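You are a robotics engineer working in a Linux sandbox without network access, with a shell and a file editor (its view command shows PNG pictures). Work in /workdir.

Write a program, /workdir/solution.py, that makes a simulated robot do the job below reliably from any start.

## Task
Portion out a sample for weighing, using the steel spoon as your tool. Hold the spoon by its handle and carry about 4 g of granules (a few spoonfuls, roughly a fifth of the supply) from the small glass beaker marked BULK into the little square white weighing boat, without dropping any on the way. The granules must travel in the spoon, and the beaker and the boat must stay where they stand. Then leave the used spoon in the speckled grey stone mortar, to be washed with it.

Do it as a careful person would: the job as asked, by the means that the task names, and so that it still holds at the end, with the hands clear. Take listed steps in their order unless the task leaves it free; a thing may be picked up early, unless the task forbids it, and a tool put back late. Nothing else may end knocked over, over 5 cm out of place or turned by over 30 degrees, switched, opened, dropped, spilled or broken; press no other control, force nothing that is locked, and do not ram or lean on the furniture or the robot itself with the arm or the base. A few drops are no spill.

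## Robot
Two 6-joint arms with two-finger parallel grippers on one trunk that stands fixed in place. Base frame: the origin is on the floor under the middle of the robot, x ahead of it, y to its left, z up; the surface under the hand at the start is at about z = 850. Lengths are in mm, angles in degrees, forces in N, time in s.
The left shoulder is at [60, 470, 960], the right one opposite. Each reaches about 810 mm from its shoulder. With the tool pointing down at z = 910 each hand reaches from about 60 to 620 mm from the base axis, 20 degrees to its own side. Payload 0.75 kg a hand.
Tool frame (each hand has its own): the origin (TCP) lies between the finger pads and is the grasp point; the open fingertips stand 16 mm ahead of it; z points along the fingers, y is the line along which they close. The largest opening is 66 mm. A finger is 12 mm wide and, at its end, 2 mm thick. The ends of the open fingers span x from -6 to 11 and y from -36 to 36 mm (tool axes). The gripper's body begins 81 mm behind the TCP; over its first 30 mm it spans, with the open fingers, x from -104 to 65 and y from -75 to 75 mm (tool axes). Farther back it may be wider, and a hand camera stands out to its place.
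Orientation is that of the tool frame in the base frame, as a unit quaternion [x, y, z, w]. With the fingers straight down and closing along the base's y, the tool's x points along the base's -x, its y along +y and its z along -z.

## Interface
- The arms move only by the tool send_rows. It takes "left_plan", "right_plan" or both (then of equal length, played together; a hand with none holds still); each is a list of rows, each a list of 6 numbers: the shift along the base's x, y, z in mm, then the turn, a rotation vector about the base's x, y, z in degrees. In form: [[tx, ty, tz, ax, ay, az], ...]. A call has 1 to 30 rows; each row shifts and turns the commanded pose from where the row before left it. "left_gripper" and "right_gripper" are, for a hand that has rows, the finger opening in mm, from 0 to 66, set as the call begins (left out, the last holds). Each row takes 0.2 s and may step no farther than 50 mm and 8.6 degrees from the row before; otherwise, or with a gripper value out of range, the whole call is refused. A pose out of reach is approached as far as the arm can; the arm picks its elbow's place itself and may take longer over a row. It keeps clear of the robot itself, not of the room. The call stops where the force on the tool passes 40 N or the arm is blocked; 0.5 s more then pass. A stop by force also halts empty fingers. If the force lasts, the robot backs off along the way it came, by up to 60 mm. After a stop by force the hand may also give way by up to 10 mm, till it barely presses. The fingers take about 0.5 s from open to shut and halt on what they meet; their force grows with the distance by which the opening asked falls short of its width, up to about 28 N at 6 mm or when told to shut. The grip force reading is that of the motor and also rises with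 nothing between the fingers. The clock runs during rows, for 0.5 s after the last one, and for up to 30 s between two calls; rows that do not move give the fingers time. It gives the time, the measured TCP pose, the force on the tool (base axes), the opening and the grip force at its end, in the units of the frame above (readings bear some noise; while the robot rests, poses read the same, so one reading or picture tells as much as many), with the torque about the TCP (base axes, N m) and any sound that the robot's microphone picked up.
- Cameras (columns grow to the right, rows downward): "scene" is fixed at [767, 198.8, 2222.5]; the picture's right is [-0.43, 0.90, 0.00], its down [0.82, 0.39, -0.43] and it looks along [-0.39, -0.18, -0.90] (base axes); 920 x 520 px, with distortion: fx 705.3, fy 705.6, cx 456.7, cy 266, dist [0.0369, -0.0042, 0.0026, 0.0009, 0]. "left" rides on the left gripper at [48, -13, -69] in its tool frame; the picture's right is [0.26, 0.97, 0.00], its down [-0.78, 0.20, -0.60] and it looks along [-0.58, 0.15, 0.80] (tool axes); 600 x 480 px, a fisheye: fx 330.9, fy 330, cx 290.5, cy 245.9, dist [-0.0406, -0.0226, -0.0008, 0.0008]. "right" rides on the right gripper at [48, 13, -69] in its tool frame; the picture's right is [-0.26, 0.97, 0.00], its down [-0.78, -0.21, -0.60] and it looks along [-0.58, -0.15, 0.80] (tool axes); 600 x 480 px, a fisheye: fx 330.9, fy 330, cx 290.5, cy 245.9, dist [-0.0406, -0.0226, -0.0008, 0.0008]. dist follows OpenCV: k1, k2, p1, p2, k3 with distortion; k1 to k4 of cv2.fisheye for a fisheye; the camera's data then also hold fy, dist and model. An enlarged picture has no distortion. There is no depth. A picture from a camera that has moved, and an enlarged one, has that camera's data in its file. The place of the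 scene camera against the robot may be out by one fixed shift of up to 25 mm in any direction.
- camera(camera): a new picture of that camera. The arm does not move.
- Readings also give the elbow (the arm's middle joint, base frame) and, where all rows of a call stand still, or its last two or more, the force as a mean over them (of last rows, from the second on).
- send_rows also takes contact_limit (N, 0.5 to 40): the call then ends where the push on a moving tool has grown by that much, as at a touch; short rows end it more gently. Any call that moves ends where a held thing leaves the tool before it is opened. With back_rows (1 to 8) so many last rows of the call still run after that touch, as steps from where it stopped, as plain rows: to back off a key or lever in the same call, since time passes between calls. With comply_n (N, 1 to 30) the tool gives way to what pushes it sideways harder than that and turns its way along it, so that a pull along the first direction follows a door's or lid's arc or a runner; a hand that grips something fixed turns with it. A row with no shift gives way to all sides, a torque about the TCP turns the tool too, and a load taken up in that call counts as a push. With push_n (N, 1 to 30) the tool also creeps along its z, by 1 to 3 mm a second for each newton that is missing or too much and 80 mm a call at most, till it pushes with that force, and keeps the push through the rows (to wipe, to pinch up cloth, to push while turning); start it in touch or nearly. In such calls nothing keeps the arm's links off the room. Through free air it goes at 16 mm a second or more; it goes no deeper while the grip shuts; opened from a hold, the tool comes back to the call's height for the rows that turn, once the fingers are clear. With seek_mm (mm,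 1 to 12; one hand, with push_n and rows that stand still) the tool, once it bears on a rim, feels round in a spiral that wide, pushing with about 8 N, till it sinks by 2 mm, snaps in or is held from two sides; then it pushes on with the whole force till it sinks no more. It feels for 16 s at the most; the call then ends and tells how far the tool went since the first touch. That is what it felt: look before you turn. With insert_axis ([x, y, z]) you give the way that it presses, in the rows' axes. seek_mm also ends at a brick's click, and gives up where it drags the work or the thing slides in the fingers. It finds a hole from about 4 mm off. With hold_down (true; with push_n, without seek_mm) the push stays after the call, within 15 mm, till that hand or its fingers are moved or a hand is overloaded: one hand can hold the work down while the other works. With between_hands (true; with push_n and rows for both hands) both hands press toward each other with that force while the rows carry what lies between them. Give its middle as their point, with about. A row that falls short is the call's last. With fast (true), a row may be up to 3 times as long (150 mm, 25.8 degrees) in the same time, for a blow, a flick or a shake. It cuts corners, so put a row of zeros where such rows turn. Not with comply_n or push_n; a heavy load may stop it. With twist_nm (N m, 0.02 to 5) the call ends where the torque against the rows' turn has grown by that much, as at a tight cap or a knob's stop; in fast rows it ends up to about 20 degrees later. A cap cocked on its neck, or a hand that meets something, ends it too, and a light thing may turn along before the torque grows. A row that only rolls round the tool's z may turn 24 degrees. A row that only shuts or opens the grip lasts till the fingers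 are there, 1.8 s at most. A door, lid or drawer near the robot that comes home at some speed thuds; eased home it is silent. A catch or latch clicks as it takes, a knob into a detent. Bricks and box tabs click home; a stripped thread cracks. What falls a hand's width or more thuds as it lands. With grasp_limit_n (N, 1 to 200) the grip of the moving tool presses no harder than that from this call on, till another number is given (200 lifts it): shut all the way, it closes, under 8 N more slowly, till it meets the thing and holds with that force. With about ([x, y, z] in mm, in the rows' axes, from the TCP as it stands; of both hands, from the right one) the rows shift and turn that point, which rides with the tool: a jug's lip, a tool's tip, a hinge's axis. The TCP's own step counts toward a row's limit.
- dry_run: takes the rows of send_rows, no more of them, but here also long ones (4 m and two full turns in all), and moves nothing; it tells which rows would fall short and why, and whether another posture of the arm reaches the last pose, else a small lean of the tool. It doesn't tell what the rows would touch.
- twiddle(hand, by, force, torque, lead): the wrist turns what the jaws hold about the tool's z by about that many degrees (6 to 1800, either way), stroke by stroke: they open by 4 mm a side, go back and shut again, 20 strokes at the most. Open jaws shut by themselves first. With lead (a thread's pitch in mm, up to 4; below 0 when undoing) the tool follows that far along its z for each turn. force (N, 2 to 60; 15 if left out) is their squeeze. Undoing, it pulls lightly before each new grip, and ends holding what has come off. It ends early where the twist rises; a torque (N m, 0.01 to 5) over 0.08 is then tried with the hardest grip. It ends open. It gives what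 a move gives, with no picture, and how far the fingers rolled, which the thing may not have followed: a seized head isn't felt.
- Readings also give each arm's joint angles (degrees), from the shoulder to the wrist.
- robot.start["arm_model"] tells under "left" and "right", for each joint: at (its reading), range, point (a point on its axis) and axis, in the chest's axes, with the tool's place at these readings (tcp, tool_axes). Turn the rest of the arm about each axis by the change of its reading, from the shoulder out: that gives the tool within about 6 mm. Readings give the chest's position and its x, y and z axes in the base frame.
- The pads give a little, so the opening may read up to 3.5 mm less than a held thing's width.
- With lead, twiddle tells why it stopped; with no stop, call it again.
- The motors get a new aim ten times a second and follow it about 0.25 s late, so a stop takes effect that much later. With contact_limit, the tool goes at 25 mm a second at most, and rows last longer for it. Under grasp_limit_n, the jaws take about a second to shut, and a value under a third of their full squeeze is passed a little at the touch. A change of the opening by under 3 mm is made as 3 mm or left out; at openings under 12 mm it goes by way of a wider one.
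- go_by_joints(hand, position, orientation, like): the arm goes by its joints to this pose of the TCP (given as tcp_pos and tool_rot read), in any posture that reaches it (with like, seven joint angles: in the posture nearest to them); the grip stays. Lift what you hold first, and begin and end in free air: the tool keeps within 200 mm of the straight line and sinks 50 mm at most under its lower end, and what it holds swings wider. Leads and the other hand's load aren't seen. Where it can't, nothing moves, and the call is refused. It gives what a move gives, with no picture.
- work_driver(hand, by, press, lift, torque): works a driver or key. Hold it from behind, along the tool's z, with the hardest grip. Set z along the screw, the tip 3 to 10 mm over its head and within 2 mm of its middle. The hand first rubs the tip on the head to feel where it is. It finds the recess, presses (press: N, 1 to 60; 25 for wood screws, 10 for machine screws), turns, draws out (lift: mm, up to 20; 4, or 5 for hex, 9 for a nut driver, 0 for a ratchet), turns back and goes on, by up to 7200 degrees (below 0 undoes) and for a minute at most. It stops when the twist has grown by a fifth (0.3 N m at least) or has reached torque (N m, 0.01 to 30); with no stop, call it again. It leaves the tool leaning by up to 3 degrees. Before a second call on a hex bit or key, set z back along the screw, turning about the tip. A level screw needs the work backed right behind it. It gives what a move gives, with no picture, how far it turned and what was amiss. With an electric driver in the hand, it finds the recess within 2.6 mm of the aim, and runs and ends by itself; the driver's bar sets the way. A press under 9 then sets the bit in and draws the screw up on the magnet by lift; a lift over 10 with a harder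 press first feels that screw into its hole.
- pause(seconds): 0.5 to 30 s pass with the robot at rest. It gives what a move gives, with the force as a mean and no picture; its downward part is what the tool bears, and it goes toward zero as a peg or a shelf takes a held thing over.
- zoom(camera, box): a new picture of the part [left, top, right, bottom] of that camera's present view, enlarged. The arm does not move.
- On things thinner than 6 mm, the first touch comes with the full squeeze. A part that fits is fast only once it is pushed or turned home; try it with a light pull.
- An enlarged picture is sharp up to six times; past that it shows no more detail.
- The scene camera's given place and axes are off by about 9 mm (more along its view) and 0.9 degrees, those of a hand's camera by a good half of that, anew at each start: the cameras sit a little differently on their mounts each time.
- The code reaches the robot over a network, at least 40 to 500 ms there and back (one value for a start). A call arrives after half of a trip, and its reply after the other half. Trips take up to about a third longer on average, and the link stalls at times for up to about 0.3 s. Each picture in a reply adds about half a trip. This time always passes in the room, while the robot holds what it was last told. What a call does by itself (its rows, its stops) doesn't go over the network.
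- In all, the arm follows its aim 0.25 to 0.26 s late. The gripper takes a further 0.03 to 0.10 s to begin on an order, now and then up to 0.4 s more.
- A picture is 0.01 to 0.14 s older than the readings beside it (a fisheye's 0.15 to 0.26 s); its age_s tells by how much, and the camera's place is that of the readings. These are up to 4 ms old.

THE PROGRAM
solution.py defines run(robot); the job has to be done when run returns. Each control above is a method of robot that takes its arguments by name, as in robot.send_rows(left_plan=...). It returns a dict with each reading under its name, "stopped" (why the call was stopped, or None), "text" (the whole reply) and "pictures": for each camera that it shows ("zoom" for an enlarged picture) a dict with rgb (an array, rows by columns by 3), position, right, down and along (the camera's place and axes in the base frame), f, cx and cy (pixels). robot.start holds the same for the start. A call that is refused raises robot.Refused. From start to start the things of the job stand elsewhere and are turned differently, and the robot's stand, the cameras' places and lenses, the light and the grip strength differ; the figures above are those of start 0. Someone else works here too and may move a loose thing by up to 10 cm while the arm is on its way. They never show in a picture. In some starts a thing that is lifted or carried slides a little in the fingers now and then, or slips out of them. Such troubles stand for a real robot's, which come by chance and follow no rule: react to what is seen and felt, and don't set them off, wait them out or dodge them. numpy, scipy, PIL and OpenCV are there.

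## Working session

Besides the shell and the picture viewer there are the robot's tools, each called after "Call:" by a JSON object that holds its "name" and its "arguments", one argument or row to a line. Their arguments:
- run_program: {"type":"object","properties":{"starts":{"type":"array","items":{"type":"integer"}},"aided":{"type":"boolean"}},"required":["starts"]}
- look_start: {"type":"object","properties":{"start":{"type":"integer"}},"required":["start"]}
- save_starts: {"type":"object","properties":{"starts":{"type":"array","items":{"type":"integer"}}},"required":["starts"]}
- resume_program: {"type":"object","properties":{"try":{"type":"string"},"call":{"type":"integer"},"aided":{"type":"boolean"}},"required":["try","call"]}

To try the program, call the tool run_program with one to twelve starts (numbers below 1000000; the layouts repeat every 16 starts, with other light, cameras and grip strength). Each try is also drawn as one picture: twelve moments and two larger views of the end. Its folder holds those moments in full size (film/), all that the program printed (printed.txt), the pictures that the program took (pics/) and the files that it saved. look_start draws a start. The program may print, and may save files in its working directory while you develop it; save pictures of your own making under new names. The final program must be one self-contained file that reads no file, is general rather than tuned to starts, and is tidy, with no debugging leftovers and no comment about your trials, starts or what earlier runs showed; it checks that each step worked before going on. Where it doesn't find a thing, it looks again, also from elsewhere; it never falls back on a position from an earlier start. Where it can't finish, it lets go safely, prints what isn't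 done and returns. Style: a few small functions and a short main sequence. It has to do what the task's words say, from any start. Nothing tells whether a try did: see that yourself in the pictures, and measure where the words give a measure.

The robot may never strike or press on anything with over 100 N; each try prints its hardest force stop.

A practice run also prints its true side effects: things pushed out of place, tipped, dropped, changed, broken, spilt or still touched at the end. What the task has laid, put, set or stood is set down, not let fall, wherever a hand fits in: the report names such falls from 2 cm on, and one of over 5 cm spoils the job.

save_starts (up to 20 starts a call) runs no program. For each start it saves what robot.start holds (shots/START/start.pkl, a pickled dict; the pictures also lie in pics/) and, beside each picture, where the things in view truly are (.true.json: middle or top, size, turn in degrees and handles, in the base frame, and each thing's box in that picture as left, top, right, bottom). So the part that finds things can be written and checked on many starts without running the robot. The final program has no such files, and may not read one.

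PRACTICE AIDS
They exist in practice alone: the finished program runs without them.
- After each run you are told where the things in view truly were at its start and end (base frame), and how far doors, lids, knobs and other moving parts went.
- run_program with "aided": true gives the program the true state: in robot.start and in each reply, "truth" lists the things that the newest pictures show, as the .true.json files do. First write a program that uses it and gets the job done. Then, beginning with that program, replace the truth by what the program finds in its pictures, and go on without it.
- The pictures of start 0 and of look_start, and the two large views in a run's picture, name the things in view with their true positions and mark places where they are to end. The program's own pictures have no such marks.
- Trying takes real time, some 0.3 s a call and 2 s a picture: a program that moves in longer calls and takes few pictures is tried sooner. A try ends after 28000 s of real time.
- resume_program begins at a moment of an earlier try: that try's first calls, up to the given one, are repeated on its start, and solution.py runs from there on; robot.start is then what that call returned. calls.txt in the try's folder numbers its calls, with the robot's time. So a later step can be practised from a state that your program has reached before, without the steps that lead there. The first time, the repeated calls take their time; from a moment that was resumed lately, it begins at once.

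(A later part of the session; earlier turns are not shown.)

```bash
cd /workdir && ls && wc -l src/*.py && cat src/a_geom.py src/b_arm.py
```

```text
b0.py
b1.py
b2.py
bench_pic.py
build.py
cal.pkl
cal2.pkl
dev.py
devdump.py
devend.py
devhead.py
devscoop.py
ed.py
exp1.py
exp10.py
exp11.py
exp12.py
exp13.py
exp14.py
exp2.py
exp3.py
exp4.py
exp5.py
exp6.py
exp7.py
exp8.py
exp9.py
inj1.py
inj2.py
inj3.py
inj4.py
inj5.py
lib0.py
lib1.py
mk.py
mont.py
pics
rep.py
runs
shots
show.py
show2.py
solution.py
src
src_v1
start0
t.py
t10.py
t11.py
t12.py
t13.py
t2.py
t3.py
t4.py
t5.py
t6.py
t7.py
t8.py
t9.py
tips.py
tools.py
v
vis0.py
when.py
x.py
yl.py
   71 src/a_geom.py
  173 src/b_arm.py
  137 src/c_vision.py
  123 src/d_fit.py
  211 src/e_bench.py
  146 src/f_spoon.py
  135 src/g_portion.py
   55 src/h_heap.py
   82 src/i_mortar.py
   77 src/j_main.py
 1210 total
from itertools import product

import cv2
import numpy as np
from scipy.ndimage import gaussian_filter, gaussian_filter1d
from scipy.optimize import least_squares
from scipy.spatial import cKDTree
from scipy.spatial.transform import Rotation

TABLE = 850.0
UP = np.array([0.0, 0.0, 1.0])
BEAKER_HEIGHT, BEAKER_RIM = 72.5, 26.9
BOAT_HEIGHT, BOAT_HALF = 16.0, 30.4
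MORTAR_HEIGHT, MORTAR_RADIUS = 90.0, 64.7

# The spoon in its own frame: origin at the tip, x from the handle to the tip, z up when it lies flat.
SPOON_X = np.array([-140, -138.7, -136.8, -133.8, -126, -116, -106, -96, -87, -77, -67, -57, -50, -47, -44.3,
                    -40.3, -35.4, -30.5, -24.6, -17.7, -12.8, -7.9, -3.9, -1, 0])
SPOON_HALF = np.array([0, 2.7, 4.1, 4.7, 4.6, 4.2, 3.8, 3.3, 2.9, 2.4, 2.1, 2.1, 2.5, 3.7, 7.2,
                       10.5, 12.8, 14, 14.4, 13.7, 12.3, 9.8, 6.9, 3, 0])
SPOON_EDGE = np.array([-7.1, -7.2, -7.3, -7.5, -8, -7.4, -5.5, -3.7, -2.1, -0.3, 1.5, 3, 2.9, 2.2, 1.3,
                       0.5, 0, 0, 0, 0, 0, 0, 0, 0, 0])
SPOON_DEPTH = 9.3


class Trouble(Exception):
    """A step did not work."""


def turn(vector):
    return Rotation.from_rotvec(vector, degrees=True).as_matrix()


def turn_of(matrix):
    return Rotation.from_matrix(matrix).as_rotvec(degrees=True)


def rx(a):
    c, s = np.cos(np.radians(a)), np.sin(np.radians(a))
    return np.array([[1, 0, 0], [0, c, -s], [0, s, c]])


def ry(a):
    c, s = np.cos(np.radians(a)), np.sin(np.radians(a))
    return np.array([[c, 0, s], [0, 1, 0], [-s, 0, c]])


def rz(a):
    c, s = np.cos(np.radians(a)), np.sin(np.radians(a))
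    return np.array([[c, -s, 0], [s, c, 0], [0, 0, 1]])


def pose(position, axes=np.eye(3)):
    matrix = np.eye(4)
    matrix[:3, :3], matrix[:3, 3] = axes, position
    return matrix


def apply(frame, points):
    return np.asarray(points, float) @ frame[:3, :3].T + frame[:3, 3]


def nudge(step):
    return pose(step[:3], turn(step[3:]))


def azimuth(vector):
    return np.degrees(np.arctan2(vector[1], vector[0]))


inv, norm = np.linalg.inv, np.linalg.norm


SHOULDER = np.array([60.0, -470.0, 960.0])
UPPER_ARM, FOREARM, HAND = np.array([59.55, 0, 300]), 300.0, 199.7
JOINT_LOW, JOINT_HIGH = np.array([-60, -60, 28, -165, 12, -168]), np.array([120, 66, 160, 165, 121, 168])
EASY_ELBOW = 42    # with the elbow straighter than this, the joints' friction may read as a force that stops the arm
SAG = np.array([0, 0.16, 0.12, 0.5, 0.3, 0])               # degrees a joint gives for each N m of gravity
FRICTION = np.array([0.15, 0.5, 0.42, 0.2, 0.25, 0.15])    # degrees a joint trails its command
DRAG = np.array([0, 0.08, 0, 0, 0, 0])                     # and so many more for each N m


def forward(q):
    upper = rz(q[0]) @ ry(q[1])
    fore = upper @ ry(q[2])
    axes = fore @ rz(q[3]) @ ry(q[4]) @ rz(q[5])
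    return pose(SHOULDER + upper @ UPPER_ARM + fore[:, 2] * FOREARM + axes[:, 2] * HAND, axes)


def inverse(tool, least_elbow=0):
    """The right arm's joint angles for a tool pose; stretched toward it where it is out of reach."""
    wrist = tool[:3, 3] - tool[:3, 2] * HAND - SHOULDER
    upper, crook = norm(UPPER_ARM), np.degrees(np.arctan2(UPPER_ARM[0], UPPER_ARM[2]))
    bend = np.arccos(np.clip((wrist @ wrist - upper**2 - FOREARM**2) / (2 * upper * FOREARM), -1, 1))
    bend = max(bend, np.radians(least_elbow - crook))
    lean = np.arctan2(norm(wrist[:2]), wrist[2]) - np.arctan2(FOREARM * np.sin(bend), upper + FOREARM * np.cos(bend))
    m = (rz(azimuth(wrist)) @ ry(np.degrees(lean + bend))).T @ tool[:3, :3]
    return np.array([azimuth(wrist), np.degrees(lean) - crook, np.degrees(bend) + crook, azimuth(m[:, 2]),
                     np.degrees(np.arccos(np.clip(m[2, 2], -1, 1))), azimuth([-m[2, 0], m[2, 1]])])


def gravity_torque(q):
    upper = rz(q[0]) @ ry(q[1])
    fore = upper @ ry(q[2])
    roll = fore @ rz(q[3])
    hand = 72 * (roll @ ry(q[4]))[:, 2]
    lower = hand + 1.35 * FOREARM * fore[:, 2]
    levers = [hand, lower + 2.2 * upper @ UPPER_ARM, lower, hand, hand, hand]
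    axes = [UP, upper[:, 1], upper[:, 1], fore[:, 2], roll[:, 1], UP]
    return 9.81e-3 * np.einsum('ij,ij->i', np.cross(UP, levers), axes)


def pointing(heading, pitch):
    """Tool axes with the fingers pitch degrees below level and the camera's side toward heading."""
    return rz(heading) @ ry(pitch + 90) @ rz(180)


def between(start, end, mm, degrees):
    """Even steps from one pose to another, the first left out."""
    shift, twist = end[:3, 3] - start[:3, 3], turn_of(end[:3, :3] @ start[:3, :3].T)
    count = int(max(norm(shift) / mm, norm(twist) / degrees)) + 1
    return [pose(start[:3, 3] + shift * k, turn(twist * k) @ start[:3, :3]) for k in np.arange(1, count + 1) / count]


def by_joints(start, end, degrees=5):
    return list(np.linspace(start, end, int(np.abs(end - start).max() / degrees) + 2)[1:])


class Arm:
    """The right arm, with its joints' zero errors, sag and friction made up for."""

    def __init__(self, robot):
        self.robot, self.zero, self.heading = robot, np.zeros(6), np.zeros(6)
        self.trim, self.friction, self.hold, self.stopped = np.zeros(6), FRICTION.copy(), None, None
        self.read(robot.start)
        self.command, self.goal = self.reading, self.q
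        self.camera = View(robot.start['pictures']['right'])
        self.given_mount = self.mount = inv(self.reading) @ self.camera.given

    def read(self, reply):
        self.reading = pose(reply['right_tcp_pos'], Rotation.from_quat(reply['right_tool_rot']).as_matrix())
        self.opening, self.angles = reply['right_opening'], list(reply['right_joint angles'])
        self.force = np.array(reply['right_ft_force'])  # DEV

    @property
    def q(self):
        return inverse(self.reading) + self.zero

    @property
    def tool(self):
        return forward(self.q)

    def reset(self, hand, tool, **posture):
        """Sends a hand to a known commanded pose."""
        position, orientation = tool[:3, 3].tolist(), Rotation.from_matrix(tool[:3, :3]).as_quat().tolist()
        try:
            self.read(self.robot.go_by_joints(hand=hand, position=position, orientation=orientation, **posture))
        except self.robot.Refused as refusal:
            raise Trouble(str(refusal))
        if hand == 'right':
            self.command, self.goal = tool, self.q

    def stay(self):
        """Makes the present pose the goal, after a move that ended elsewhere."""
        self.heading = np.zeros(6)
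        self.command, self.goal = self.aim_for(self.q), self.q
        self.reset('right', self.command, like=self.angles)

    def aim_for(self, q):
        load = gravity_torque(q)
        return forward(q - self.zero - SAG * load + self.trim + (self.friction + DRAG * np.abs(load)) * self.heading)

    def send(self, path, rest, grip, pace):
        """Sends the rows for a list of joint angles, none longer than pace, and notes what stopped them."""
        rows, here = [], self.q
        for q in path:
            moving = np.abs(q - here) > 0.06
            self.heading, here = np.where(moving, np.sign(q - here), self.heading), np.where(moving, q, here)
            for step in between(self.command, self.aim_for(q), *pace):
                rows.append([*(step - self.command)[:3, 3], *turn_of(step[:3, :3] @ self.command[:3, :3].T)])
                self.command = step
        rows = np.array(rows + [[0] * 6] * rest, float).tolist()
        fingers, self.goal = {} if grip is None else {'right_gripper': grip}, path[-1]
        for first in range(0, len(rows), 30):
            reply = self.robot.send_rows(right_plan=rows[first:first + 30], **fingers)
            self.read(reply)
            self.stopped = reply['stopped']
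            if self.stopped:
                say('STOP', self.q, self.stopped)  # DEV
                self.stay()
                say('stay', self.q)  # DEV
                return

    def play(self, path, rest=0, grip=None, touching=False, pace=(49, 8.5)):
        """Moves through a list of joint angles. Returns how far the tool rests from the last of them."""
        self.send(path, rest, grip, pace)
        if self.stopped and not touching and self.q[2] < EASY_ELBOW:
            left = [self.q] + path[norm(np.array(path) - self.q, axis=1).argmin():]
            self.send([q for ends in zip(left, left[1:]) for q in by_joints(*ends, degrees=2)], rest, grip, pace)
        if self.stopped and not touching:
            raise Trouble(self.stopped)
        miss = self.tool[:3, 3] - forward(path[-1])[:3, 3]
        if LOG is not None: LOG.append(dict(q=self.q, goal=self.goal, c=inverse(self.command) + self.zero, h=self.heading, touching=touching, miss=miss, f=self.force))  # DEV
        if norm(miss) > 20 and not self.stopped:
            self.stay()
            raise Trouble('the arm fell short of its goal')
        if not touching:
            error = np.clip(self.q - self.goal, -1, 1)
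            self.trim -= 0.3 * error
            self.friction = np.clip(self.friction - 0.2 * error * self.heading, 0, 2 * FRICTION)
        return miss

    def line(self, tools, mm=20, degrees=6, **options):
        """Moves the tool in straight lines through the poses."""
        steps = [forward(self.goal)]
        for tool in tools:
            steps += between(steps[-1], tool, mm, degrees)
        return self.play([inverse(step) for step in steps[1:]], pace=(1.15 * mm, 1.15 * degrees), **options)

    def settle(self, tool, within=1.0):
        """Moves straight to a pose and corrects till the tool rests there."""
        for _ in range(4):
            if norm(self.line([tool])) < within:
                break

    def grip(self, opening, rows=3):
        """Sets the fingers with the arm at rest and bearing on nothing."""
        for _ in range(3):
            self.heading = np.zeros(6)
            self.play([self.q], rest=rows, grip=opening, touching=True)
            if not self.stopped:
                break

    def look(self, at=None, half=None):
        """A picture from the hand's camera: the whole of it, or enlarged on what lies within half of a point."""
        if at is None:
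            view = View(self.robot.camera(camera='right')['pictures']['right'])
        else:
            self.camera.frame = self.tool @ self.mount
            view = enlarged(self.robot, 'right', self.camera, at, half)
        view.angles, view.opening = inverse(view.given @ inv(self.given_mount)), self.opening
        view.tool = forward(view.angles + self.zero)
        view.frame = view.tool @ self.mount
        return view
```

```bash
cd /workdir && cat src/g_portion.py src/h_heap.py
```

```text
BOWL, BOWL_HALF, CARRY = np.array([-22.0, 0, 0]), np.array([22, 14.4]), 104.0
# The tip's way through the beaker: ahead of its axis, above the bench, and the spoon's pitch.
ENTER = [(16, CARRY, 0), (14, 84, 14), (11, 68, 36), (6, 54, 56), (2, 42, 68)]
DIG = [(0, 22, 72), (0, 8, 72), (11, 8, 65), (17.5, 9, 60), (21, 12, 57), (23, 20, 52)]
LIFT = [(23, 28, 46.5), (23, 36, 40.5), (23, 44, 34), (23, 52, 26.5), (23, 60, 18), (22, 68, 10.5), (20, 78, 3)]
# Tipped back, the load rolls into the bowl; tipped ahead, what is loose on its rim drops back into the beaker.
SETTLE = [(17, 96, -8), (15, 114, -23), (8, 95, 9), (10, CARRY, 0)]
# The way down into the boat: the height above the lowest place, the pitch, and how far the tipping has got.
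POUR = [(CARRY - 29, 0, 0), (18, 4, 0), (0, 14, 0), (0, 14, 0.2), (0, 14, 0.4), (0, 14, 0.7), (0, 14, 1)]
# Pitches and rolls at which the bowl is empty.
TIPPED = list(product((60, 70, 80), (90, -90)))


def foot(bench, name):
    return pose(np.r_[bench.at[name][:2, 3], bench.z])


def scoop_way(bench, heading, drift, steps=ENTER + DIG + LIFT + SETTLE, reach=23, lowest=0):
    """The spoon's poses while scooping; its heading drifts with its pitch."""
    return [foot(bench, 'beaker') @ pose(UP * max(height, lowest), rz(heading + drift * (1 - pitch / 72)))
            @ pose([ahead * reach / 23, 0, 0], ry(pitch)) for ahead, height, pitch in steps]


def pour_way(bench, heading, drift, pitch, roll, aim=(0, 0, 0)):
    """The spoon's poses from level above the boat to tipped, with the bowl's low lip just over the boat's floor."""
    way = []
    for above, dip, part in POUR:
        axes = rz(heading + drift * part) @ ry(dip + (pitch - dip) * part) @ rx(roll * part)
        down = -axes[2, :2] * BOWL_HALF
        lip = BOWL + [8, 0, 0] + np.r_[down * BOWL_HALF * (0.7, 1.3), 0] / np.hypot(norm(down), 6)
        spoon = pose(aim - axes @ lip, axes)
        points = apply(spoon, SPOON_POINTS)
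        floor = np.interp(norm(points[:, :2], axis=1), (14, 23), (12, 21))
        way.append(foot(bench, 'boat') @ raised(spoon, above + aim[2] + (floor - points[:, 2]).max()))
    return way


def carry_way(start, end):
    """Poses of the spoon from one to another, with its bowl on a straight line."""
    return [step @ pose(-BOWL) for step in between(start @ pose(BOWL), end @ pose(BOWL), 20, 8)]


def tools_for(arm, spoons):
    grasp = inv(arm.hold)
    return [spoon @ grasp for spoon in spoons]


def merit(arm, bench, spoons):
    """Positive where the arm can take the spoon through these poses; the more room, the higher."""
    tools = tools_for(arm, spoons)
    joints = slack(tools)
    if joints < 0:
        return joints
    rooms = (bench.room(tools, HAND_POINTS) - 8, bench.room(tools, FINGER_POINTS, but=['beaker']),
             bench.room(spoons, SPOON_POINTS, margin=4, but=['beaker', 'boat']) * 4)
    return min(joints, 15, *rooms) + joints / 20


def plan_round(arm, bench):
    """The ways of scooping and of pouring that suit the arm best."""
    def usable(way_of, choices):
        ways = [(choice, way_of(bench, *choice)) for choice in choices]
        rated = [(merit(arm, bench, way), choice, way) for choice, way in ways]
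        return [(rating - abs(choice[1]) / 15, choice, way) for rating, choice, way in rated if rating > 0]

    scoops = usable(scoop_way, product(range(0, 360, 10), (0, -20, 20, -40, 40, -60, 60)))
    pours = usable(pour_way, [(*a, *b) for a, b in product(product(range(0, 360, 10), (0, -30, 30)), TIPPED)])
    pairs = [(min(a[0], b[0]) + (a[0] + b[0]) / 10 - 2 * norm(a[2][-1][:3, 0] - b[2][0][:3, 0]), a, b)
             for a, b in product(scoops, pours)]
    for _, scoop, pour in sorted(pairs, key=lambda pair: -pair[0]):
        if merit(arm, bench, carry_way(scoop[2][-1], pour[2][0])) > 3:
            say('plan', scoop[1], pour[1], np.array([scoop[0], pour[0], merit(arm, bench, carry_way(scoop[2][-1], pour[2][0]))]), len(scoops), len(pours))  # DEV
            return scoop[1], pour[1]
    say(len(scoops), len(pours))  # DEV
    raise Trouble('found no way from the beaker to the boat')


def scoop(arm, bench, plan, reach, lowest):
    """Takes a spoonful along the beaker's far wall and lets it settle. Returns how far that pushed the beaker."""
    def way(steps):
        return tools_for(arm, scoop_way(bench, *plan, steps, reach, lowest))

    locate(arm, bench, 'beaker', way(ENTER)[0])
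    before = bench.at['beaker']
    check_hold(arm)
    arm.line(way(ENTER), mm=8, degrees=5)
    arm.settle(way(ENTER)[-1])
    if measure_place(arm, bench, 'beaker') is None:
        arm.line(way(ENTER)[::-1], mm=8, degrees=5)
        raise Trouble('the spoon is not in the beaker')
    misses = []
    for steps in (DIG[:2], DIG[2:4], DIG[4:], LIFT[:3], LIFT[3:]):
        arm.line(way(steps), mm=4, degrees=3)
        misses.append(rz(-plan[0]) @ ((arm.tool - way(steps)[-1]) @ arm.hold)[:3, 3])  # DEV
    say('misses', *misses)  # DEV
    for steps, rest in ((SETTLE[:2], 3), (SETTLE[2:3], 18), (SETTLE[3:], 8)):
        arm.line(way(steps), mm=6, degrees=3, rest=rest)
    measure_place(arm, bench, 'beaker')
    return (rz(-plan[0]) @ (bench.at['beaker'] - before)[:3, 3])[0]


def overturned(arm, bench, spoon):
    """The tipped spoon turned about its tip so that the bowl faces down, as far as the arm allows."""
    twists = sorted(product(range(-16, 17, 8), repeat=3), key=norm)
    spoons = [pose(spoon[:3, 3], turn(twist) @ spoon[:3, :3]) for twist in twists]
    spoons.sort(key=lambda turned: max(turned[2, 2], -0.3))
    return next((turned for turned in spoons if merit(arm, bench, [spoon, turned]) > 3), spoon)


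def deliver(arm, bench, plan, aim):
    """Carries the spoonful level to the boat and tips it in; False where the boat isn't there."""
    def way():
        return pour_way(bench, *plan, aim)

    arm.line(tools_for(arm, carry_way(forward(arm.goal) @ arm.hold, way()[0])), mm=7, degrees=2, rest=2)
    check_hold(arm)
    if measure_place(arm, bench, 'boat') is None:
        return False
    tools = tools_for(arm, way())
    arm.line(tools[:2], mm=6, degrees=3)
    arm.line(tools[2:3], mm=4, degrees=3)
    arm.line(tools[3:], mm=3, degrees=4, rest=3)
    lifted = raised(way()[-1], 12)
    arm.line(tools_for(arm, [lifted, overturned(arm, bench, lifted)]), mm=5, degrees=5, rest=3)
    say('over', np.degrees(np.arccos((arm.tool @ arm.hold)[2, 2])).round())  # DEV
    arm.line([raised(tool, 25) for tool in tools[:1:-1]] + tools[:1], mm=12)
    return True


def put_back(arm, bench, plan):
    """Tips what the spoon holds back into the beaker."""
    way = scoop_way(bench, *plan, ENTER)
    arm.line(tools_for(arm, carry_way(forward(arm.goal) @ arm.hold, way[0]) + way + way[::-1]), mm=8, degrees=4)


BOAT_FLOOR, HEAP_PER_GRAM = -14.0, 1240.0   # mm from the rim; cubic mm of heaped granules


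def boat_views(arm, bench):
    """Three pictures of the boat from places well apart, with their cameras in the boat's own frame."""
    views, eyes = [], []

    def apart(tool):
        return min([75] + [norm((tool @ arm.mount)[:3, 3] - eye) for eye in eyes])

    tools = without_swing(arm, viewpoints(bench, arm, bench.at['boat'][:3, 3], 205, BESIDE_SPOON, (WORK_PITCH, 66)))
    for _ in range(3):
        view = locate(arm, bench, 'boat', max(nearest(arm, tools), key=apart))
        eyes.append(view.frame[:3, 3])
        view.frame = inv(bench.at['boat']) @ view.frame
        views.append(view)
        KEEP.pop(); keep('count', view)  # DEV
    return views


def grain_detail(view):
    """The shading inside the boat's rim that is about as fine as the granules."""
    size, grey = view.lens['f'] / norm(view.frame[:3, 3]), np.log(view.grey + 10)
    inside = cv2.fillPoly(np.zeros_like(grey), [view.project(0.86 * OUTLINES['boat'][0]).astype(np.int32)], 1)
    return (gaussian_filter(grey, 0.25 * size) - gaussian_filter(grey, 1.1 * size)) * inside


def heap_in(views, step=1 / 3):
    """The heap's volume and middle. Its top lies where the views agree, as far as there is shade between granules."""
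    x, y = stencil(24, step)
    details, levels = [grain_detail(view) for view in views], np.arange(BOAT_FLOOR + 1, -3, 0.25)

    def seen_at(z):
        points = np.stack(np.broadcast_arrays(x, y, z), -1)
        return np.array([view.sample(view.project(points), detail) for view, detail in zip(views, details)])

    def agreement(layers):
        layers = layers / np.sqrt(gaussian_filter(layers**2, (0, 3, 3)) + 1e-4)
        return gaussian_filter(layers.sum(0)**2 - (layers**2).sum(0), 4.5) / 6

    scores = np.array([agreement(seen_at(z)) for z in levels])
    top = levels[scores.argmax(0)]
    shade = -seen_at(top).mean(0)
    gaps = (shade > max(0.012, 0.2 * np.percentile(shade, 98))) & (gaussian_filter(scores.max(0), 8) > 0.25)
    covered = cv2.morphologyEx(np.pad(gaps, 10).astype(np.uint8), cv2.MORPH_CLOSE, disc(13))
    volumes = cv2.erode(covered, disc(3))[10:-10, 10:-10] * (top - BOAT_FLOOR) * step**2
    return volumes.sum(), np.array([(volumes * x).sum(), (volumes * y).sum(), 0]) / (volumes.sum() + 200)


def weigh(arm, bench):
    """The grams in the boat, and how far their middle lies from the boat's."""
    volume, middle = heap_in(boat_views(arm, bench))
    return volume / HEAP_PER_GRAM, bench.at['boat'][:3, :3] @ middle
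```

```bash
cd /workdir && cat src/i_mortar.py src/j_main.py; diff src src_v1
```

```text
# The mortar's surface: distances from its axis, and heights above the bench.
MORTAR_SURFACE = (0, 30, 34, 41, 47.5, 49, 51, 65, 66), (21, 21, 23, 32, 41, 53, 91, 91, 0)
OPEN_FINGER_POINTS = FINGER_POINTS + np.sign(FINGER_POINTS) * [0, 7, 0]


def over_mortar(bench, points, margin):
    """The least height of points above the mortar, with its wall taken thicker by margin."""
    points = points - bench.at['mortar'][:3, 3] + MORTAR_HEIGHT * UP
    radius = norm(points[:, :2], axis=1)
    radius += np.clip(58 - radius, -margin, margin)
    return (points[:, 2] - np.interp(radius, *MORTAR_SURFACE)).min()


def mortar_way(arm, bench):
    """Tool poses above the mortar, with the spoon as low in it as can be, and drawn back from there."""
    ways, hand = [], np.vstack([HAND_POINTS, OPEN_FINGER_POINTS])
    inward = rz(azimuth(SHOULDER - bench.at['mortar'][:3, 3]))[:, 0]
    for heading, pitch, roll, ahead in product(range(0, 360, 10), (48, 56, 64, 72), range(-165, 166, 15), (0, 12, 24)):
        spoon = foot(bench, 'mortar') @ pose(np.zeros(3), rz(heading)) @ pose([ahead, 0, 0], ry(pitch) @ rx(roll))
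        spoon = raised(spoon, 1 - over_mortar(bench, apply(spoon, SPOON_POINTS), 2))
        tool = spoon @ inv(arm.hold)
        back = tool @ pose([0, 0, -35])
        tools = [pose(inward * 20 + UP * 80) @ tool, raised(tool, 35), tool, back, raised(back, 40)]
        joints = slack(tools)
        if joints > 0 and over_mortar(bench, apply(tool, hand), 4) > 3 and bench.room(tools, hand, but=['mortar']) > 10:
            swing = abs(inverse(tool)[5] - arm.goal[5])
            ways.append((apply(spoon, MIDDLE)[2] + abs(roll) / 12 + swing / 20 - 1.5 * min(joints, 14), tools))
            ways[-1] += ((heading, pitch, roll, ahead), np.array([apply(spoon, MIDDLE)[2] - bench.z, spoon[2, 3] - bench.z, joints]))  # DEV
    if not ways:
        raise Trouble('found no way into the mortar')
    say('mortar way', len(ways), *min(ways, key=lambda way: way[0])[2:])  # DEV
    return min(ways, key=lambda way: way[0])[1]


def above_mortar(arm, bench):
    centre = bench.at['mortar'][:3, 3]
    tools = without_swing(arm, viewpoints(bench, arm, centre, 230, BESIDE_SPOON[:1], (35, 45, 55, 65, 75)))
    return min(tools, key=lambda t: norm((t @ arm.mount)[:2, 3] - centre[:2]) + norm(inverse(t) - arm.goal) / 3)


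def tip_over_mortar(arm, bench, tool):
    """Goes to a pose above the mortar; where the arm allows, it tips the spoon only once the bowl is over it."""
    start, end = forward(arm.goal) @ arm.hold, tool @ arm.hold
    over = pose(0.6 * (apply(end, BOWL) - apply(start, BOWL))) @ start
    way = carry_way(start, over) + carry_way(over, end)
    say('tip over', merit(arm, bench, way))  # DEV
    if merit(arm, bench, way) > 1:
        arm.line(tools_for(arm, way), mm=15, degrees=5)
    else:
        travel(arm, bench, tool)


def leave_in_mortar(arm, bench):
    """Stands the spoon in the mortar, lets go and draws back."""
    locate(arm, bench, 'mortar', above_mortar(arm, bench))
    above, near, inside, back, clear = mortar_way(arm, bench)
    tip_over_mortar(arm, bench, above)
    arm.line([near, raised(inside, 12)], mm=10)
    arm.settle(raised(inside, 6))
    arm.line([inside], mm=3, touching=True)
    say('inside', (arm.tool - inside)[:3, 3], true_spoon())  # DEV
    arm.grip(20, rows=5)
    say('open', true_spoon())  # DEV
    arm.hold = None
    arm.line([back], mm=5, touching=True)
    arm.line([clear], rest=2)
    say('left', true_spoon(), thing('mortar') and thing('mortar')['centre'])  # DEV


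def in_mortar(arm, bench):
    """Whether something has come to lie in the mortar, as the scene camera shows it with the arms parked."""
    travel(arm, bench, PARKED, rest=2)
    centre = bench.at['mortar'][:3, 3] - 20 * UP
    before, points = bench.empty_mortar.from_above(centre, 55, 1)
    after, _ = bench.overhead(centre, 80).from_above(centre, 55, 1)
    change = np.log((after + 10) / (before + 10))
    changed = np.abs(gaussian_filter(change - gaussian_filter(change, 7), 0.7)) > 0.08
    say('changed', changed[norm(points - centre, axis=2) < 55].sum())  # DEV
    keep('m1', bench.overhead(centre, 90), centre)  # DEV
    return changed[norm(points - centre, axis=2) < 55].sum() > 250


ENOUGH = 3.7   # grams


def portion(arm, bench):
    """Carries spoonfuls to the boat till it holds enough."""
    reach, aim, grams = 21.8, np.zeros(3), 0
    for _ in range(12):
        before, (grams, middle) = grams, weigh(arm, bench)
        print(f'the boat holds about {grams:.1f} g')
        say('grams', round(grams, 2), middle, 'reach', round(reach, 1))  # DEV
        if grams >= ENOUGH:
            return
        if not sits_well(arm):
            pick_up(arm, bench)
        scooping, pouring = plan_round(arm, bench)
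        expected = grams + min(0.9 * (grams - before), 1.2)
        pushed = scoop(arm, bench, scooping, reach, lowest=np.interp(expected, (4.2, 4.6), (8, 11)))
        say('pushed', round(pushed, 1), 'expected', round(expected, 2))  # DEV
        reach = np.clip(reach + np.clip(0.5 * (1.2 - pushed), -1.5, 0.8), 20.5, 24)
        aim = np.r_[np.clip(aim / 2 - middle, -6, 6)[:2], grams / 2]
        if not deliver(arm, bench, pouring, aim):
            put_back(arm, bench, scooping)
    raise Trouble('the boat does not hold enough')


def stow(arm, bench):
    """Leaves the spoon in the mortar."""
    if not sits_well(arm):
        pick_up(arm, bench)
    leave_in_mortar(arm, bench)
    if not in_mortar(arm, bench):
        raise Trouble('the spoon is not in the mortar')


def back_off(arm, bench):
    """Lifts the hand clear of everything and sees whether it still holds the spoon."""
    rise = bench.z + MORTAR_HEIGHT + 15 - apply(arm.tool, carried(arm))[:, 2].min()
    arm.play(rising(arm.tool, rise, mm=8), rest=2, touching=True)
    if arm.hold is not None:
        measure_hold(arm)


def attempt(step, arm, bench, tries):
    for _ in range(tries):
        try:
            step(arm, bench)
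            return True
        except Trouble as trouble:
            print(f'{step.__name__}: {trouble}')
        try:
            back_off(arm, bench)
        except Trouble as trouble:
            print(f'back_off: {trouble}')
    return False


def withdraw(arm, bench):
    if arm.hold is not None:
        lay_down(arm, bench)
    travel(arm, bench, PARKED, grip=66)


def run(robot):
    robot = Spy(robot)  # DEV
    arm, bench = Arm(robot), Bench(robot)
    found = attempt(survey, arm, bench, 3)
    portioned = found and attempt(portion, arm, bench, 5)
    stowed = found and attempt(stow, arm, bench, 4)
    if not stowed:
        attempt(withdraw, arm, bench, 2)
    if not portioned:
        print('Not done: the boat does not hold about 4 g of granules.')
    if not stowed:
        print('Not done: the spoon is not in the mortar.')
    finish(robot, arm, bench)  # DEV
diff src/b_arm.py src_v1/b_arm.py
102,103c102,103
<     def send(self, path, rest, grip, pace):
<         """Sends the rows for a list of joint angles, none longer than pace, and notes what stopped them."""
---
>     def send(self, path, rest, grip):
>         """Sends the rows for a list of joint angles, and notes why they were stopped if they were."""
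108c108
<             for step in between(self.command, self.aim_for(q), *pace):
---
>             for step in between(self.command, self.aim_for(q), 49, 8.5):
123c123
<     def play(self, path, rest=0, grip=None, touching=False, pace=(49, 8.5)):
---
>     def play(self, path, rest=0, grip=None, touching=False):
125c125
<         self.send(path, rest, grip, pace)
---
>         self.send(path, rest, grip)
128c128
<             self.send([q for ends in zip(left, left[1:]) for q in by_joints(*ends, degrees=2)], rest, grip, pace)
---
>             self.send([q for ends in zip(left, left[1:]) for q in by_joints(*ends, degrees=2)], rest, grip)
147c147
<         return self.play([inverse(step) for step in steps[1:]], pace=(1.15 * mm, 1.15 * degrees), **options)
---
>         return self.play([inverse(step) for step in steps[1:]], **options)
diff src/d_fit.py src_v1/d_fit.py
86,89d85
< def share_of(fit):
<     return fit[1]
< 
< 
diff src/f_spoon.py src_v1/f_spoon.py
9,11d8
< # Ways in which the spoon may have moved in the fingers: along its handle, and dipping.
< SLIDES = [(0, 0), (-7, 0), (7, 0), (0, 7), (0, -7), (0, 16), (14, 0), (-14, 0)]
< 
34c31
<     spoon, share = max(fits, key=share_of)
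---
>     spoon, share = max(fits, key=lambda fit: fit[1])
53,58c50,59
<     held, spread = view.tool @ arm.hold, [5, 1, 0.6, 10, 4, 2]
<     slid = [held @ pose(PINCH + [slide, 0, 0], ry(dip)) @ pose(-PINCH) for slide, dip in SLIDES]
<     moved = max((fit_outline(view, 'spoon', guess, spread, (5, 3, 1.5, 0.8), PINCH) for guess in slid), key=share_of)
<     kept = fit_outline(view, 'spoon', held, spread, (1.5, 0.8), PINCH)
<     spoon, share = moved if share_of(moved) > share_of(kept) + 0.12 else kept
<     say('held', int(spoon is moved[0]), round(share, 2), 'open', arm.opening, 'pinch', apply(inv(view.tool) @ spoon, PINCH), angles(pose([0, 0, 0], pointing(0, WORK_PITCH)) @ inv(view.tool) @ spoon), 'mid', apply(spoon, MIDDLE - 2.3 * UP), angles(spoon), true_spoon())  # DEV
---
>     spread = [5, 1, 0.6, 10, 4, 2]
>     spoon, share = fit_outline(view, 'spoon', view.tool @ arm.hold, spread, (1.5, 0.8), PINCH)
>     for slide, dip in ((0, 0), (-7, 0), (7, 0), (0, 7), (0, -7), (0, 16), (14, 0), (-14, 0)):
>         guess = view.tool @ arm.hold @ pose(PINCH + [slide, 0, 0], ry(dip)) @ pose(-PINCH)
>         fit = fit_outline(view, 'spoon', guess, spread, (5, 3, 1.5, 0.8), PINCH)
>         if fit[1] > share + 0.05:
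>             spoon, share = fit
>         if share > 0.75:
>             break
>     say('held', slide, round(share, 2), 'open', arm.opening, 'pinch', apply(inv(view.tool) @ spoon, PINCH), angles(pose([0, 0, 0], pointing(0, WORK_PITCH)) @ inv(view.tool) @ spoon), 'mid', apply(spoon, MIDDLE - 2.3 * UP), angles(spoon), true_spoon())  # DEV
diff src/g_portion.py src_v1/g_portion.py
117c117
<     arm.line(tools_for(arm, carry_way(forward(arm.goal) @ arm.hold, way()[0])), mm=7, degrees=2, rest=2)
---
>     arm.line(tools_for(arm, carry_way(forward(arm.goal) @ arm.hold, way()[0])), mm=10, degrees=3, rest=2)
diff src/j_main.py src_v1/j_main.py
18c18
<         expected = grams + min(0.9 * (grams - before), 1.2)
---
>         expected = grams + min(grams - before, 1)
```

```bash
cd /workdir && cat src/c_vision.py src/d_fit.py
```

```text
class View:
    """A picture together with the pose of its camera."""

    def __init__(self, picture):
        self.lens, self.rgb, self.tool = picture, picture['rgb'], None
        self.grey = self.rgb.astype(np.float32).mean(2)
        self.given = pose(picture['position'], np.column_stack([picture[k] for k in ('right', 'down', 'along')]))
        self.frame = self.given.copy()

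    def project(self, points):
        x, y, z = np.moveaxis((np.asarray(points, float) - self.frame[:3, 3]) @ self.frame[:3, :3], -1, 0)
        model, k = self.lens.get('model'), self.lens.get('dist')
        if model == 'fisheye':
            r = np.hypot(x, y) + 1e-9
            t = np.arctan2(r, z)
            scale = t * (1 + k[0] * t**2 + k[1] * t**4 + k[2] * t**6 + k[3] * t**8) / r
            a, b = x * scale, y * scale
        else:
            a, b = x / np.maximum(z, 1), y / np.maximum(z, 1)
            if k is not None and len(k) == 5:
                r = a * a + b * b
                scale = 1 + k[0] * r + k[1] * r**2 + k[4] * r**3
                a, b = (a * scale + 2 * k[2] * a * b + k[3] * (r + 2 * a * a),
                        b * scale + 2 * k[3] * a * b + k[2] * (r + 2 * b * b))
        f = self.lens['f']
        return np.stack([f * a + self.lens['cx'], self.lens.get('fy', f) * b + self.lens['cy']], -1)

    def sees(self, points):
        """Which points lie in the picture and not behind a finger."""
        pixels = self.project(points)
        seen = ((pixels >= 4) & (pixels < np.array(self.grey.shape[::-1]) - 4)).all(-1)
        if self.tool is not None:
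            eye, ends = (apply(inv(self.tool), p) for p in (self.frame[:3, 3], points))
            for x in (-6, 9):
                part = (x - eye[0]) / (ends[:, 0] - eye[0] + 1e-9)
                crossing = eye + part[:, None] * (ends - eye)
                seen &= ~((part > 0) & (part < 0.9) & (crossing[:, 2] < 18 - max(x, 0))
                          & (np.abs(crossing[:, 1]) > self.opening / 2 + 2))
        return seen

    def sample(self, pixels, image=None):
        u, v = np.moveaxis(pixels.astype(np.float32), -1, 0)
        return cv2.remap(self.grey if image is None else image, u, v, cv2.INTER_LINEAR,
                         borderMode=cv2.BORDER_REPLICATE)

    def from_above(self, centre, half, step, image=None):
        """The picture laid on the level plane through centre, and the point under each of its pixels."""
        half = np.broadcast_to(half, 2)
        x, y = np.meshgrid(np.arange(-half[0], half[0], step), np.arange(-half[1], half[1], step))
        points = np.stack([x, y, 0 * x], -1) + centre
        image = self.grey if image is None else image
        blur = 0.4 * step * self.lens['f'] / norm(centre - self.frame[:3, 3])
        if blur > 0.6:
            image = cv2.GaussianBlur(image, (0, 0), blur)
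        return self.sample(self.project(points), image), points


def stencil(half, step):
    ticks = np.arange(-round(half / step), round(half / step) + 1) * step
    return np.meshgrid(ticks, ticks)


def disc(size):
    return cv2.getStructuringElement(cv2.MORPH_ELLIPSE, (size, size))


def best_match(image, points, templates, method=cv2.TM_CCOEFF_NORMED):
    """The score, the place and the key of the template that fits best."""
    found = []
    for key, template in templates.items():
        _, score, _, (u, v) = cv2.minMaxLoc(cv2.matchTemplate(image, template.astype(np.float32), method))
        found.append((score, points[v + len(template) // 2, u + len(template) // 2], key))
    return max(found, key=lambda match: match[0])


def slope_of(image):
    return np.hypot(cv2.Sobel(image, cv2.CV_32F, 1, 0), cv2.Sobel(image, cv2.CV_32F, 0, 1)) / 4


def contrast(image, size):
    """How much each pixel stands out from the ground round it; the borders of wide things don't count."""
    ground = cv2.medianBlur(np.clip(image, 0, 255).astype(np.uint8), size).astype(np.float32)
    borders = cv2.dilate(slope_of(ground), disc(5))
    return np.clip((np.abs(image - ground) + slope_of(image) - 1.5 * borders) / (ground + 15), 0, 0.6)


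def spot_beaker(view, centre, half):
    image, points = view.from_above(np.r_[centre[:2], TABLE + BEAKER_HEIGHT], np.add(half, 36), 0.8)
    image = cv2.GaussianBlur(image, (0, 0), 0.8)
    ridges = cv2.morphologyEx(image, cv2.MORPH_TOPHAT, disc(9))
    radius, rings = np.hypot(*stencil(35, 0.8)), {}
    for size in (0.9, 0.95, 1, 1.05, 1.1):
        off = np.abs(radius - BEAKER_RIM * size)
        ring, flanks = np.exp(-0.5 * (off / 1.2)**2), np.exp(-0.5 * (off - 4)**2)
        rings[size] = ring / ring.sum() - flanks / flanks.sum()
    score, place, size = best_match(np.minimum(ridges / (image + 10), 0.35), points, rings, cv2.TM_CCORR)
    return score / 0.04, pose(place), size


def spot_boat(view, centre, half):
    image, points = view.from_above(np.r_[centre[:2], TABLE + BOAT_HEIGHT], np.add(half, 46), 1.5)
    x, y = stencil(45, 1.5)
    squares = {}
    for yaw in range(0, 90, 6):
        (c, s), _ = rz(yaw)[:2, :2].T
        squares[yaw] = np.clip(BOAT_HALF - np.maximum(np.abs(x * c + y * s), np.abs(y * c - x * s)), -1, 1)
    score, place, yaw = best_match(image, points, squares)
    return score / 0.7, pose(place, rz(yaw)), 1


def spot_mortar(view, centre, half):
    image, points = view.from_above(np.r_[centre[:2], TABLE + MORTAR_HEIGHT], np.add(half, 80), 2)
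    speckle = cv2.GaussianBlur(contrast(image, 15), (0, 0), 1.2)
    shape = np.clip(MORTAR_RADIUS - np.hypot(*stencil(78, 2)), -2, 2)
    score, place, _ = best_match(speckle, points, {0: shape - shape.mean()}, cv2.TM_CCORR)
    return score / np.abs(shape).sum() / 0.05, pose(place), 1


def spot_spoon(view, centre, half):
    image, points = view.from_above(np.r_[centre[:2], TABLE + 7], np.add(half, 82), 1.5)
    x, y = stencil(80, 1.5)
    shapes = {}
    for yaw in range(0, 360, 4):
        (c, s), _ = rz(yaw)[:2, :2].T
        along, across = x * c + y * s - 70, np.abs(y * c - x * s)
        off = np.hypot(np.maximum(np.abs(along + 70) - 70, 0),
                       np.maximum(across - np.interp(along, SPOON_X, SPOON_HALF), 0))
        shape = np.zeros_like(x)
        for part in (along < -92, (along >= -92) & (along < -46), along >= -46):
            body, ground = part & (off < 0.7), part & (off > 3) & (off < 10)
            shape += body / body.sum() - 1.5 * ground / ground.sum()
        shapes[yaw] = shape / 3
    seen = view.sees(points.reshape(-1, 3)).reshape(image.shape)
    score, place, yaw = best_match(contrast(image, 25) * seen, points, shapes, cv2.TM_CCORR)
    return score / 0.15, pose(place + rz(yaw) @ [70, 0, SPOON_DEPTH - 7], rz(yaw)), 1


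def enlarged(robot, camera, view, at, half):
    """An enlarged picture of what lies within half of a point."""
    size = np.array(view.grey.shape[::-1])
    reach = min(view.lens['f'] * half / norm(at - view.frame[:3, 3]), size.min() / 2)
    centre = np.clip(view.project(at), reach, size - reach)
    box = np.r_[centre - reach, centre + reach].round().astype(int).tolist()
    return View(robot.zoom(camera=camera, box=box)['pictures']['zoom'])


def loop_outline(x, y, z, spacing):
    """Points along a closed line that runs anticlockwise, and its direction at each."""
    corners = np.column_stack(np.broadcast_arrays(x, y, z))
    corners = np.vstack([corners, corners[:1]])
    length = np.r_[0, np.cumsum(norm(np.diff(corners, axis=0), axis=1))]
    marks = np.arange(0, length[-1], spacing)
    here, back, ahead = (np.column_stack([np.interp((marks + d) % length[-1], length, c) for c in corners.T])
                         for d in (0, -1, 1))
    return here, (ahead - back) / 2


ROUND = np.radians(np.arange(0, 360, 2))
CORNERS = np.radians([a + b for a in (0, 90, 180, 270) for b in np.linspace(1, 89, 8)])
OUTLINES = {
    'beaker': loop_outline(BEAKER_RIM * np.cos(ROUND), BEAKER_RIM * np.sin(ROUND), 0, 2),
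    'boat': loop_outline(*(7 * f(CORNERS) + (BOAT_HALF - 7) * np.sign(f(CORNERS)) for f in (np.cos, np.sin)), 0, 3),
    'mortar': loop_outline(MORTAR_RADIUS * np.cos(ROUND), MORTAR_RADIUS * np.sin(ROUND), 1, 3),
    'spoon': loop_outline(np.r_[SPOON_X, SPOON_X[-2:0:-1]], np.r_[-SPOON_HALF, SPOON_HALF[-2:0:-1]],
                          np.r_[SPOON_EDGE, SPOON_EDGE[-2:0:-1]], 1.5)}


def edge_strength(name, lines):
    """How well each place along lines that run outward across the thing's outline suits that outline."""
    if name == 'beaker':
        lines = gaussian_filter1d(lines, 5, axis=1)
        flanks = np.roll(lines, 24, 1), np.roll(lines, -24, 1)
        return (lines - 0.5 * np.maximum(*flanks) - 0.25 * np.add(*flanks)) / 25
    if name == 'boat':
        return -gaussian_filter1d(lines, 4, axis=1, order=1) / 4
    slope = np.abs(gaussian_filter1d(lines, 2, axis=1, order=1))
    slope /= slope + 0.8
    beyond = np.mean([np.roll(slope, -k, 1) for k in range(8, 28, 2)], 0)
    return (slope - 1.5 * beyond) * 3


def find_edges(view, name, frame, reach):
    """For each point of the outline: the edge pixel near it, the way across (mm a pixel) and a weight."""
    points, directions = OUTLINES[name]
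    placed = apply(frame, points)
    pixels, seen = view.project(placed), view.sees(placed)
    if name == 'mortar':
        seen &= ((placed - frame[:3, 3]) * (view.frame[:3, 3] - placed))[:, :2].sum(1) < 0
    along = view.project(apply(frame, points + 0.2 * directions)) - pixels
    across = np.c_[-along[:, 1], along[:, 0]] / (norm(along, axis=1)[:, None] + 1e-9)
    if (view.frame[:3, 3] - frame[:3, 3]) @ frame[:3, 2] < 0:
        across = -across
    scale = view.lens['f'] / norm(placed - view.frame[:3, 3], axis=1)[:, None]
    offsets = np.arange(-reach - 3, reach + 3.05, 0.1)
    lines = view.sample(pixels[:, None] + (across * scale)[:, None] * offsets[:, None])
    strength, offsets = edge_strength(name, lines)[:, 30:-30], offsets[30:-30]
    best = np.argmax(strength * np.exp(-0.5 * (offsets / reach)**2), 1)
    weight = np.clip(strength[np.arange(len(best)), best], 0, 1)
    return pixels + across * scale * offsets[best, None], across / scale, weight, seen


def fit_outline(view, name, guess, spread, reaches, pivot=(0, 0, 0)):
    """The pose near guess (spread: mm and degrees about pivot, in its own axes) at which the outline meets the
    picture's edges, and the share of the outline in view that does."""
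    points, step, spread = OUTLINES[name][0], np.zeros(6), np.array(spread, float)

    def moved(step):
        return guess @ pose(pivot) @ nudge(step) @ inv(pose(pivot))

    def gaps(step):
        return ((view.project(apply(moved(step), points)) - edges) * across).sum(1)

    for reach in reaches:
        edges, across, weight, seen = find_edges(view, name, moved(step), reach)
        step = least_squares(lambda s: np.r_[np.arcsinh(gaps(s) * 5 / reach) * weight * seen / 2, s / spread],
                             step, loss='soft_l1', x_scale=spread, max_nfev=12).x
    good = (np.abs(gaps(step)) < 0.2 + 0.3 * reaches[-1]) & (weight > 0.4) & seen
    return moved(step), good.sum() / max(seen.sum(), len(seen) / 2)


def share_of(fit):
    return fit[1]


SPOTTERS = {'beaker': spot_beaker, 'boat': spot_boat, 'mortar': spot_mortar, 'spoon': spot_spoon}


def sight(view, name, near, half):
    """Where a thing lies from the camera, by its outline alone; None where it isn't seen."""
    score, frame, size = SPOTTERS[name](view, near, half)
    frame[:3, 3] = view.frame[:3, 3] + (frame[:3, 3] - view.frame[:3, 3]) / size
    frame, share = fit_outline(view, name, frame, [10, 10, 20, 4, 4, 10], (6, 4, 2, 1))
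    return (inv(view.frame) @ frame)[:3, 3] if score > 1 and share > 0.75 else None


def adjust(given_mount, sightings, places):
    """The joints' zero errors, the camera's mount and the things' places that fit all sightings together."""
    names = list(places)
    spread = np.r_[0.4, 0.6, 4, 4, 4, 4, 4, 4, 0.4, 0.4, 0.4, 3, [60] * 2 * len(names), [0.004] * len(names)]

    def unpack(x):
        shifts = x[12:12 + 2 * len(names)].reshape(-1, 2)
        return (np.r_[0, x[:5]], given_mount @ nudge(x[5:11]),
                {name: places[name] + np.r_[shift, x[11]] for name, shift in zip(names, shifts)})

    def errors(x):
        zero, mount, found = unpack(x)
        out = []
        for angles, name, seen in sightings:
            size = 1 + x[names.index(name) - len(names)]
            off = apply(inv(forward(angles + zero) @ mount), found[name]) - seen * size
            out.append(off - 0.75 * seen * (off @ seen) / (seen @ seen))
        return np.array(out)

    x = np.zeros(len(spread))
    for loss in ('linear', 'cauchy'):
        x = least_squares(lambda x: np.r_[errors(x).ravel() / 0.8, x / spread / 2.5], x, loss=loss, x_scale=spread).x
    return (*unpack(x), norm(errors(x), axis=1))
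```

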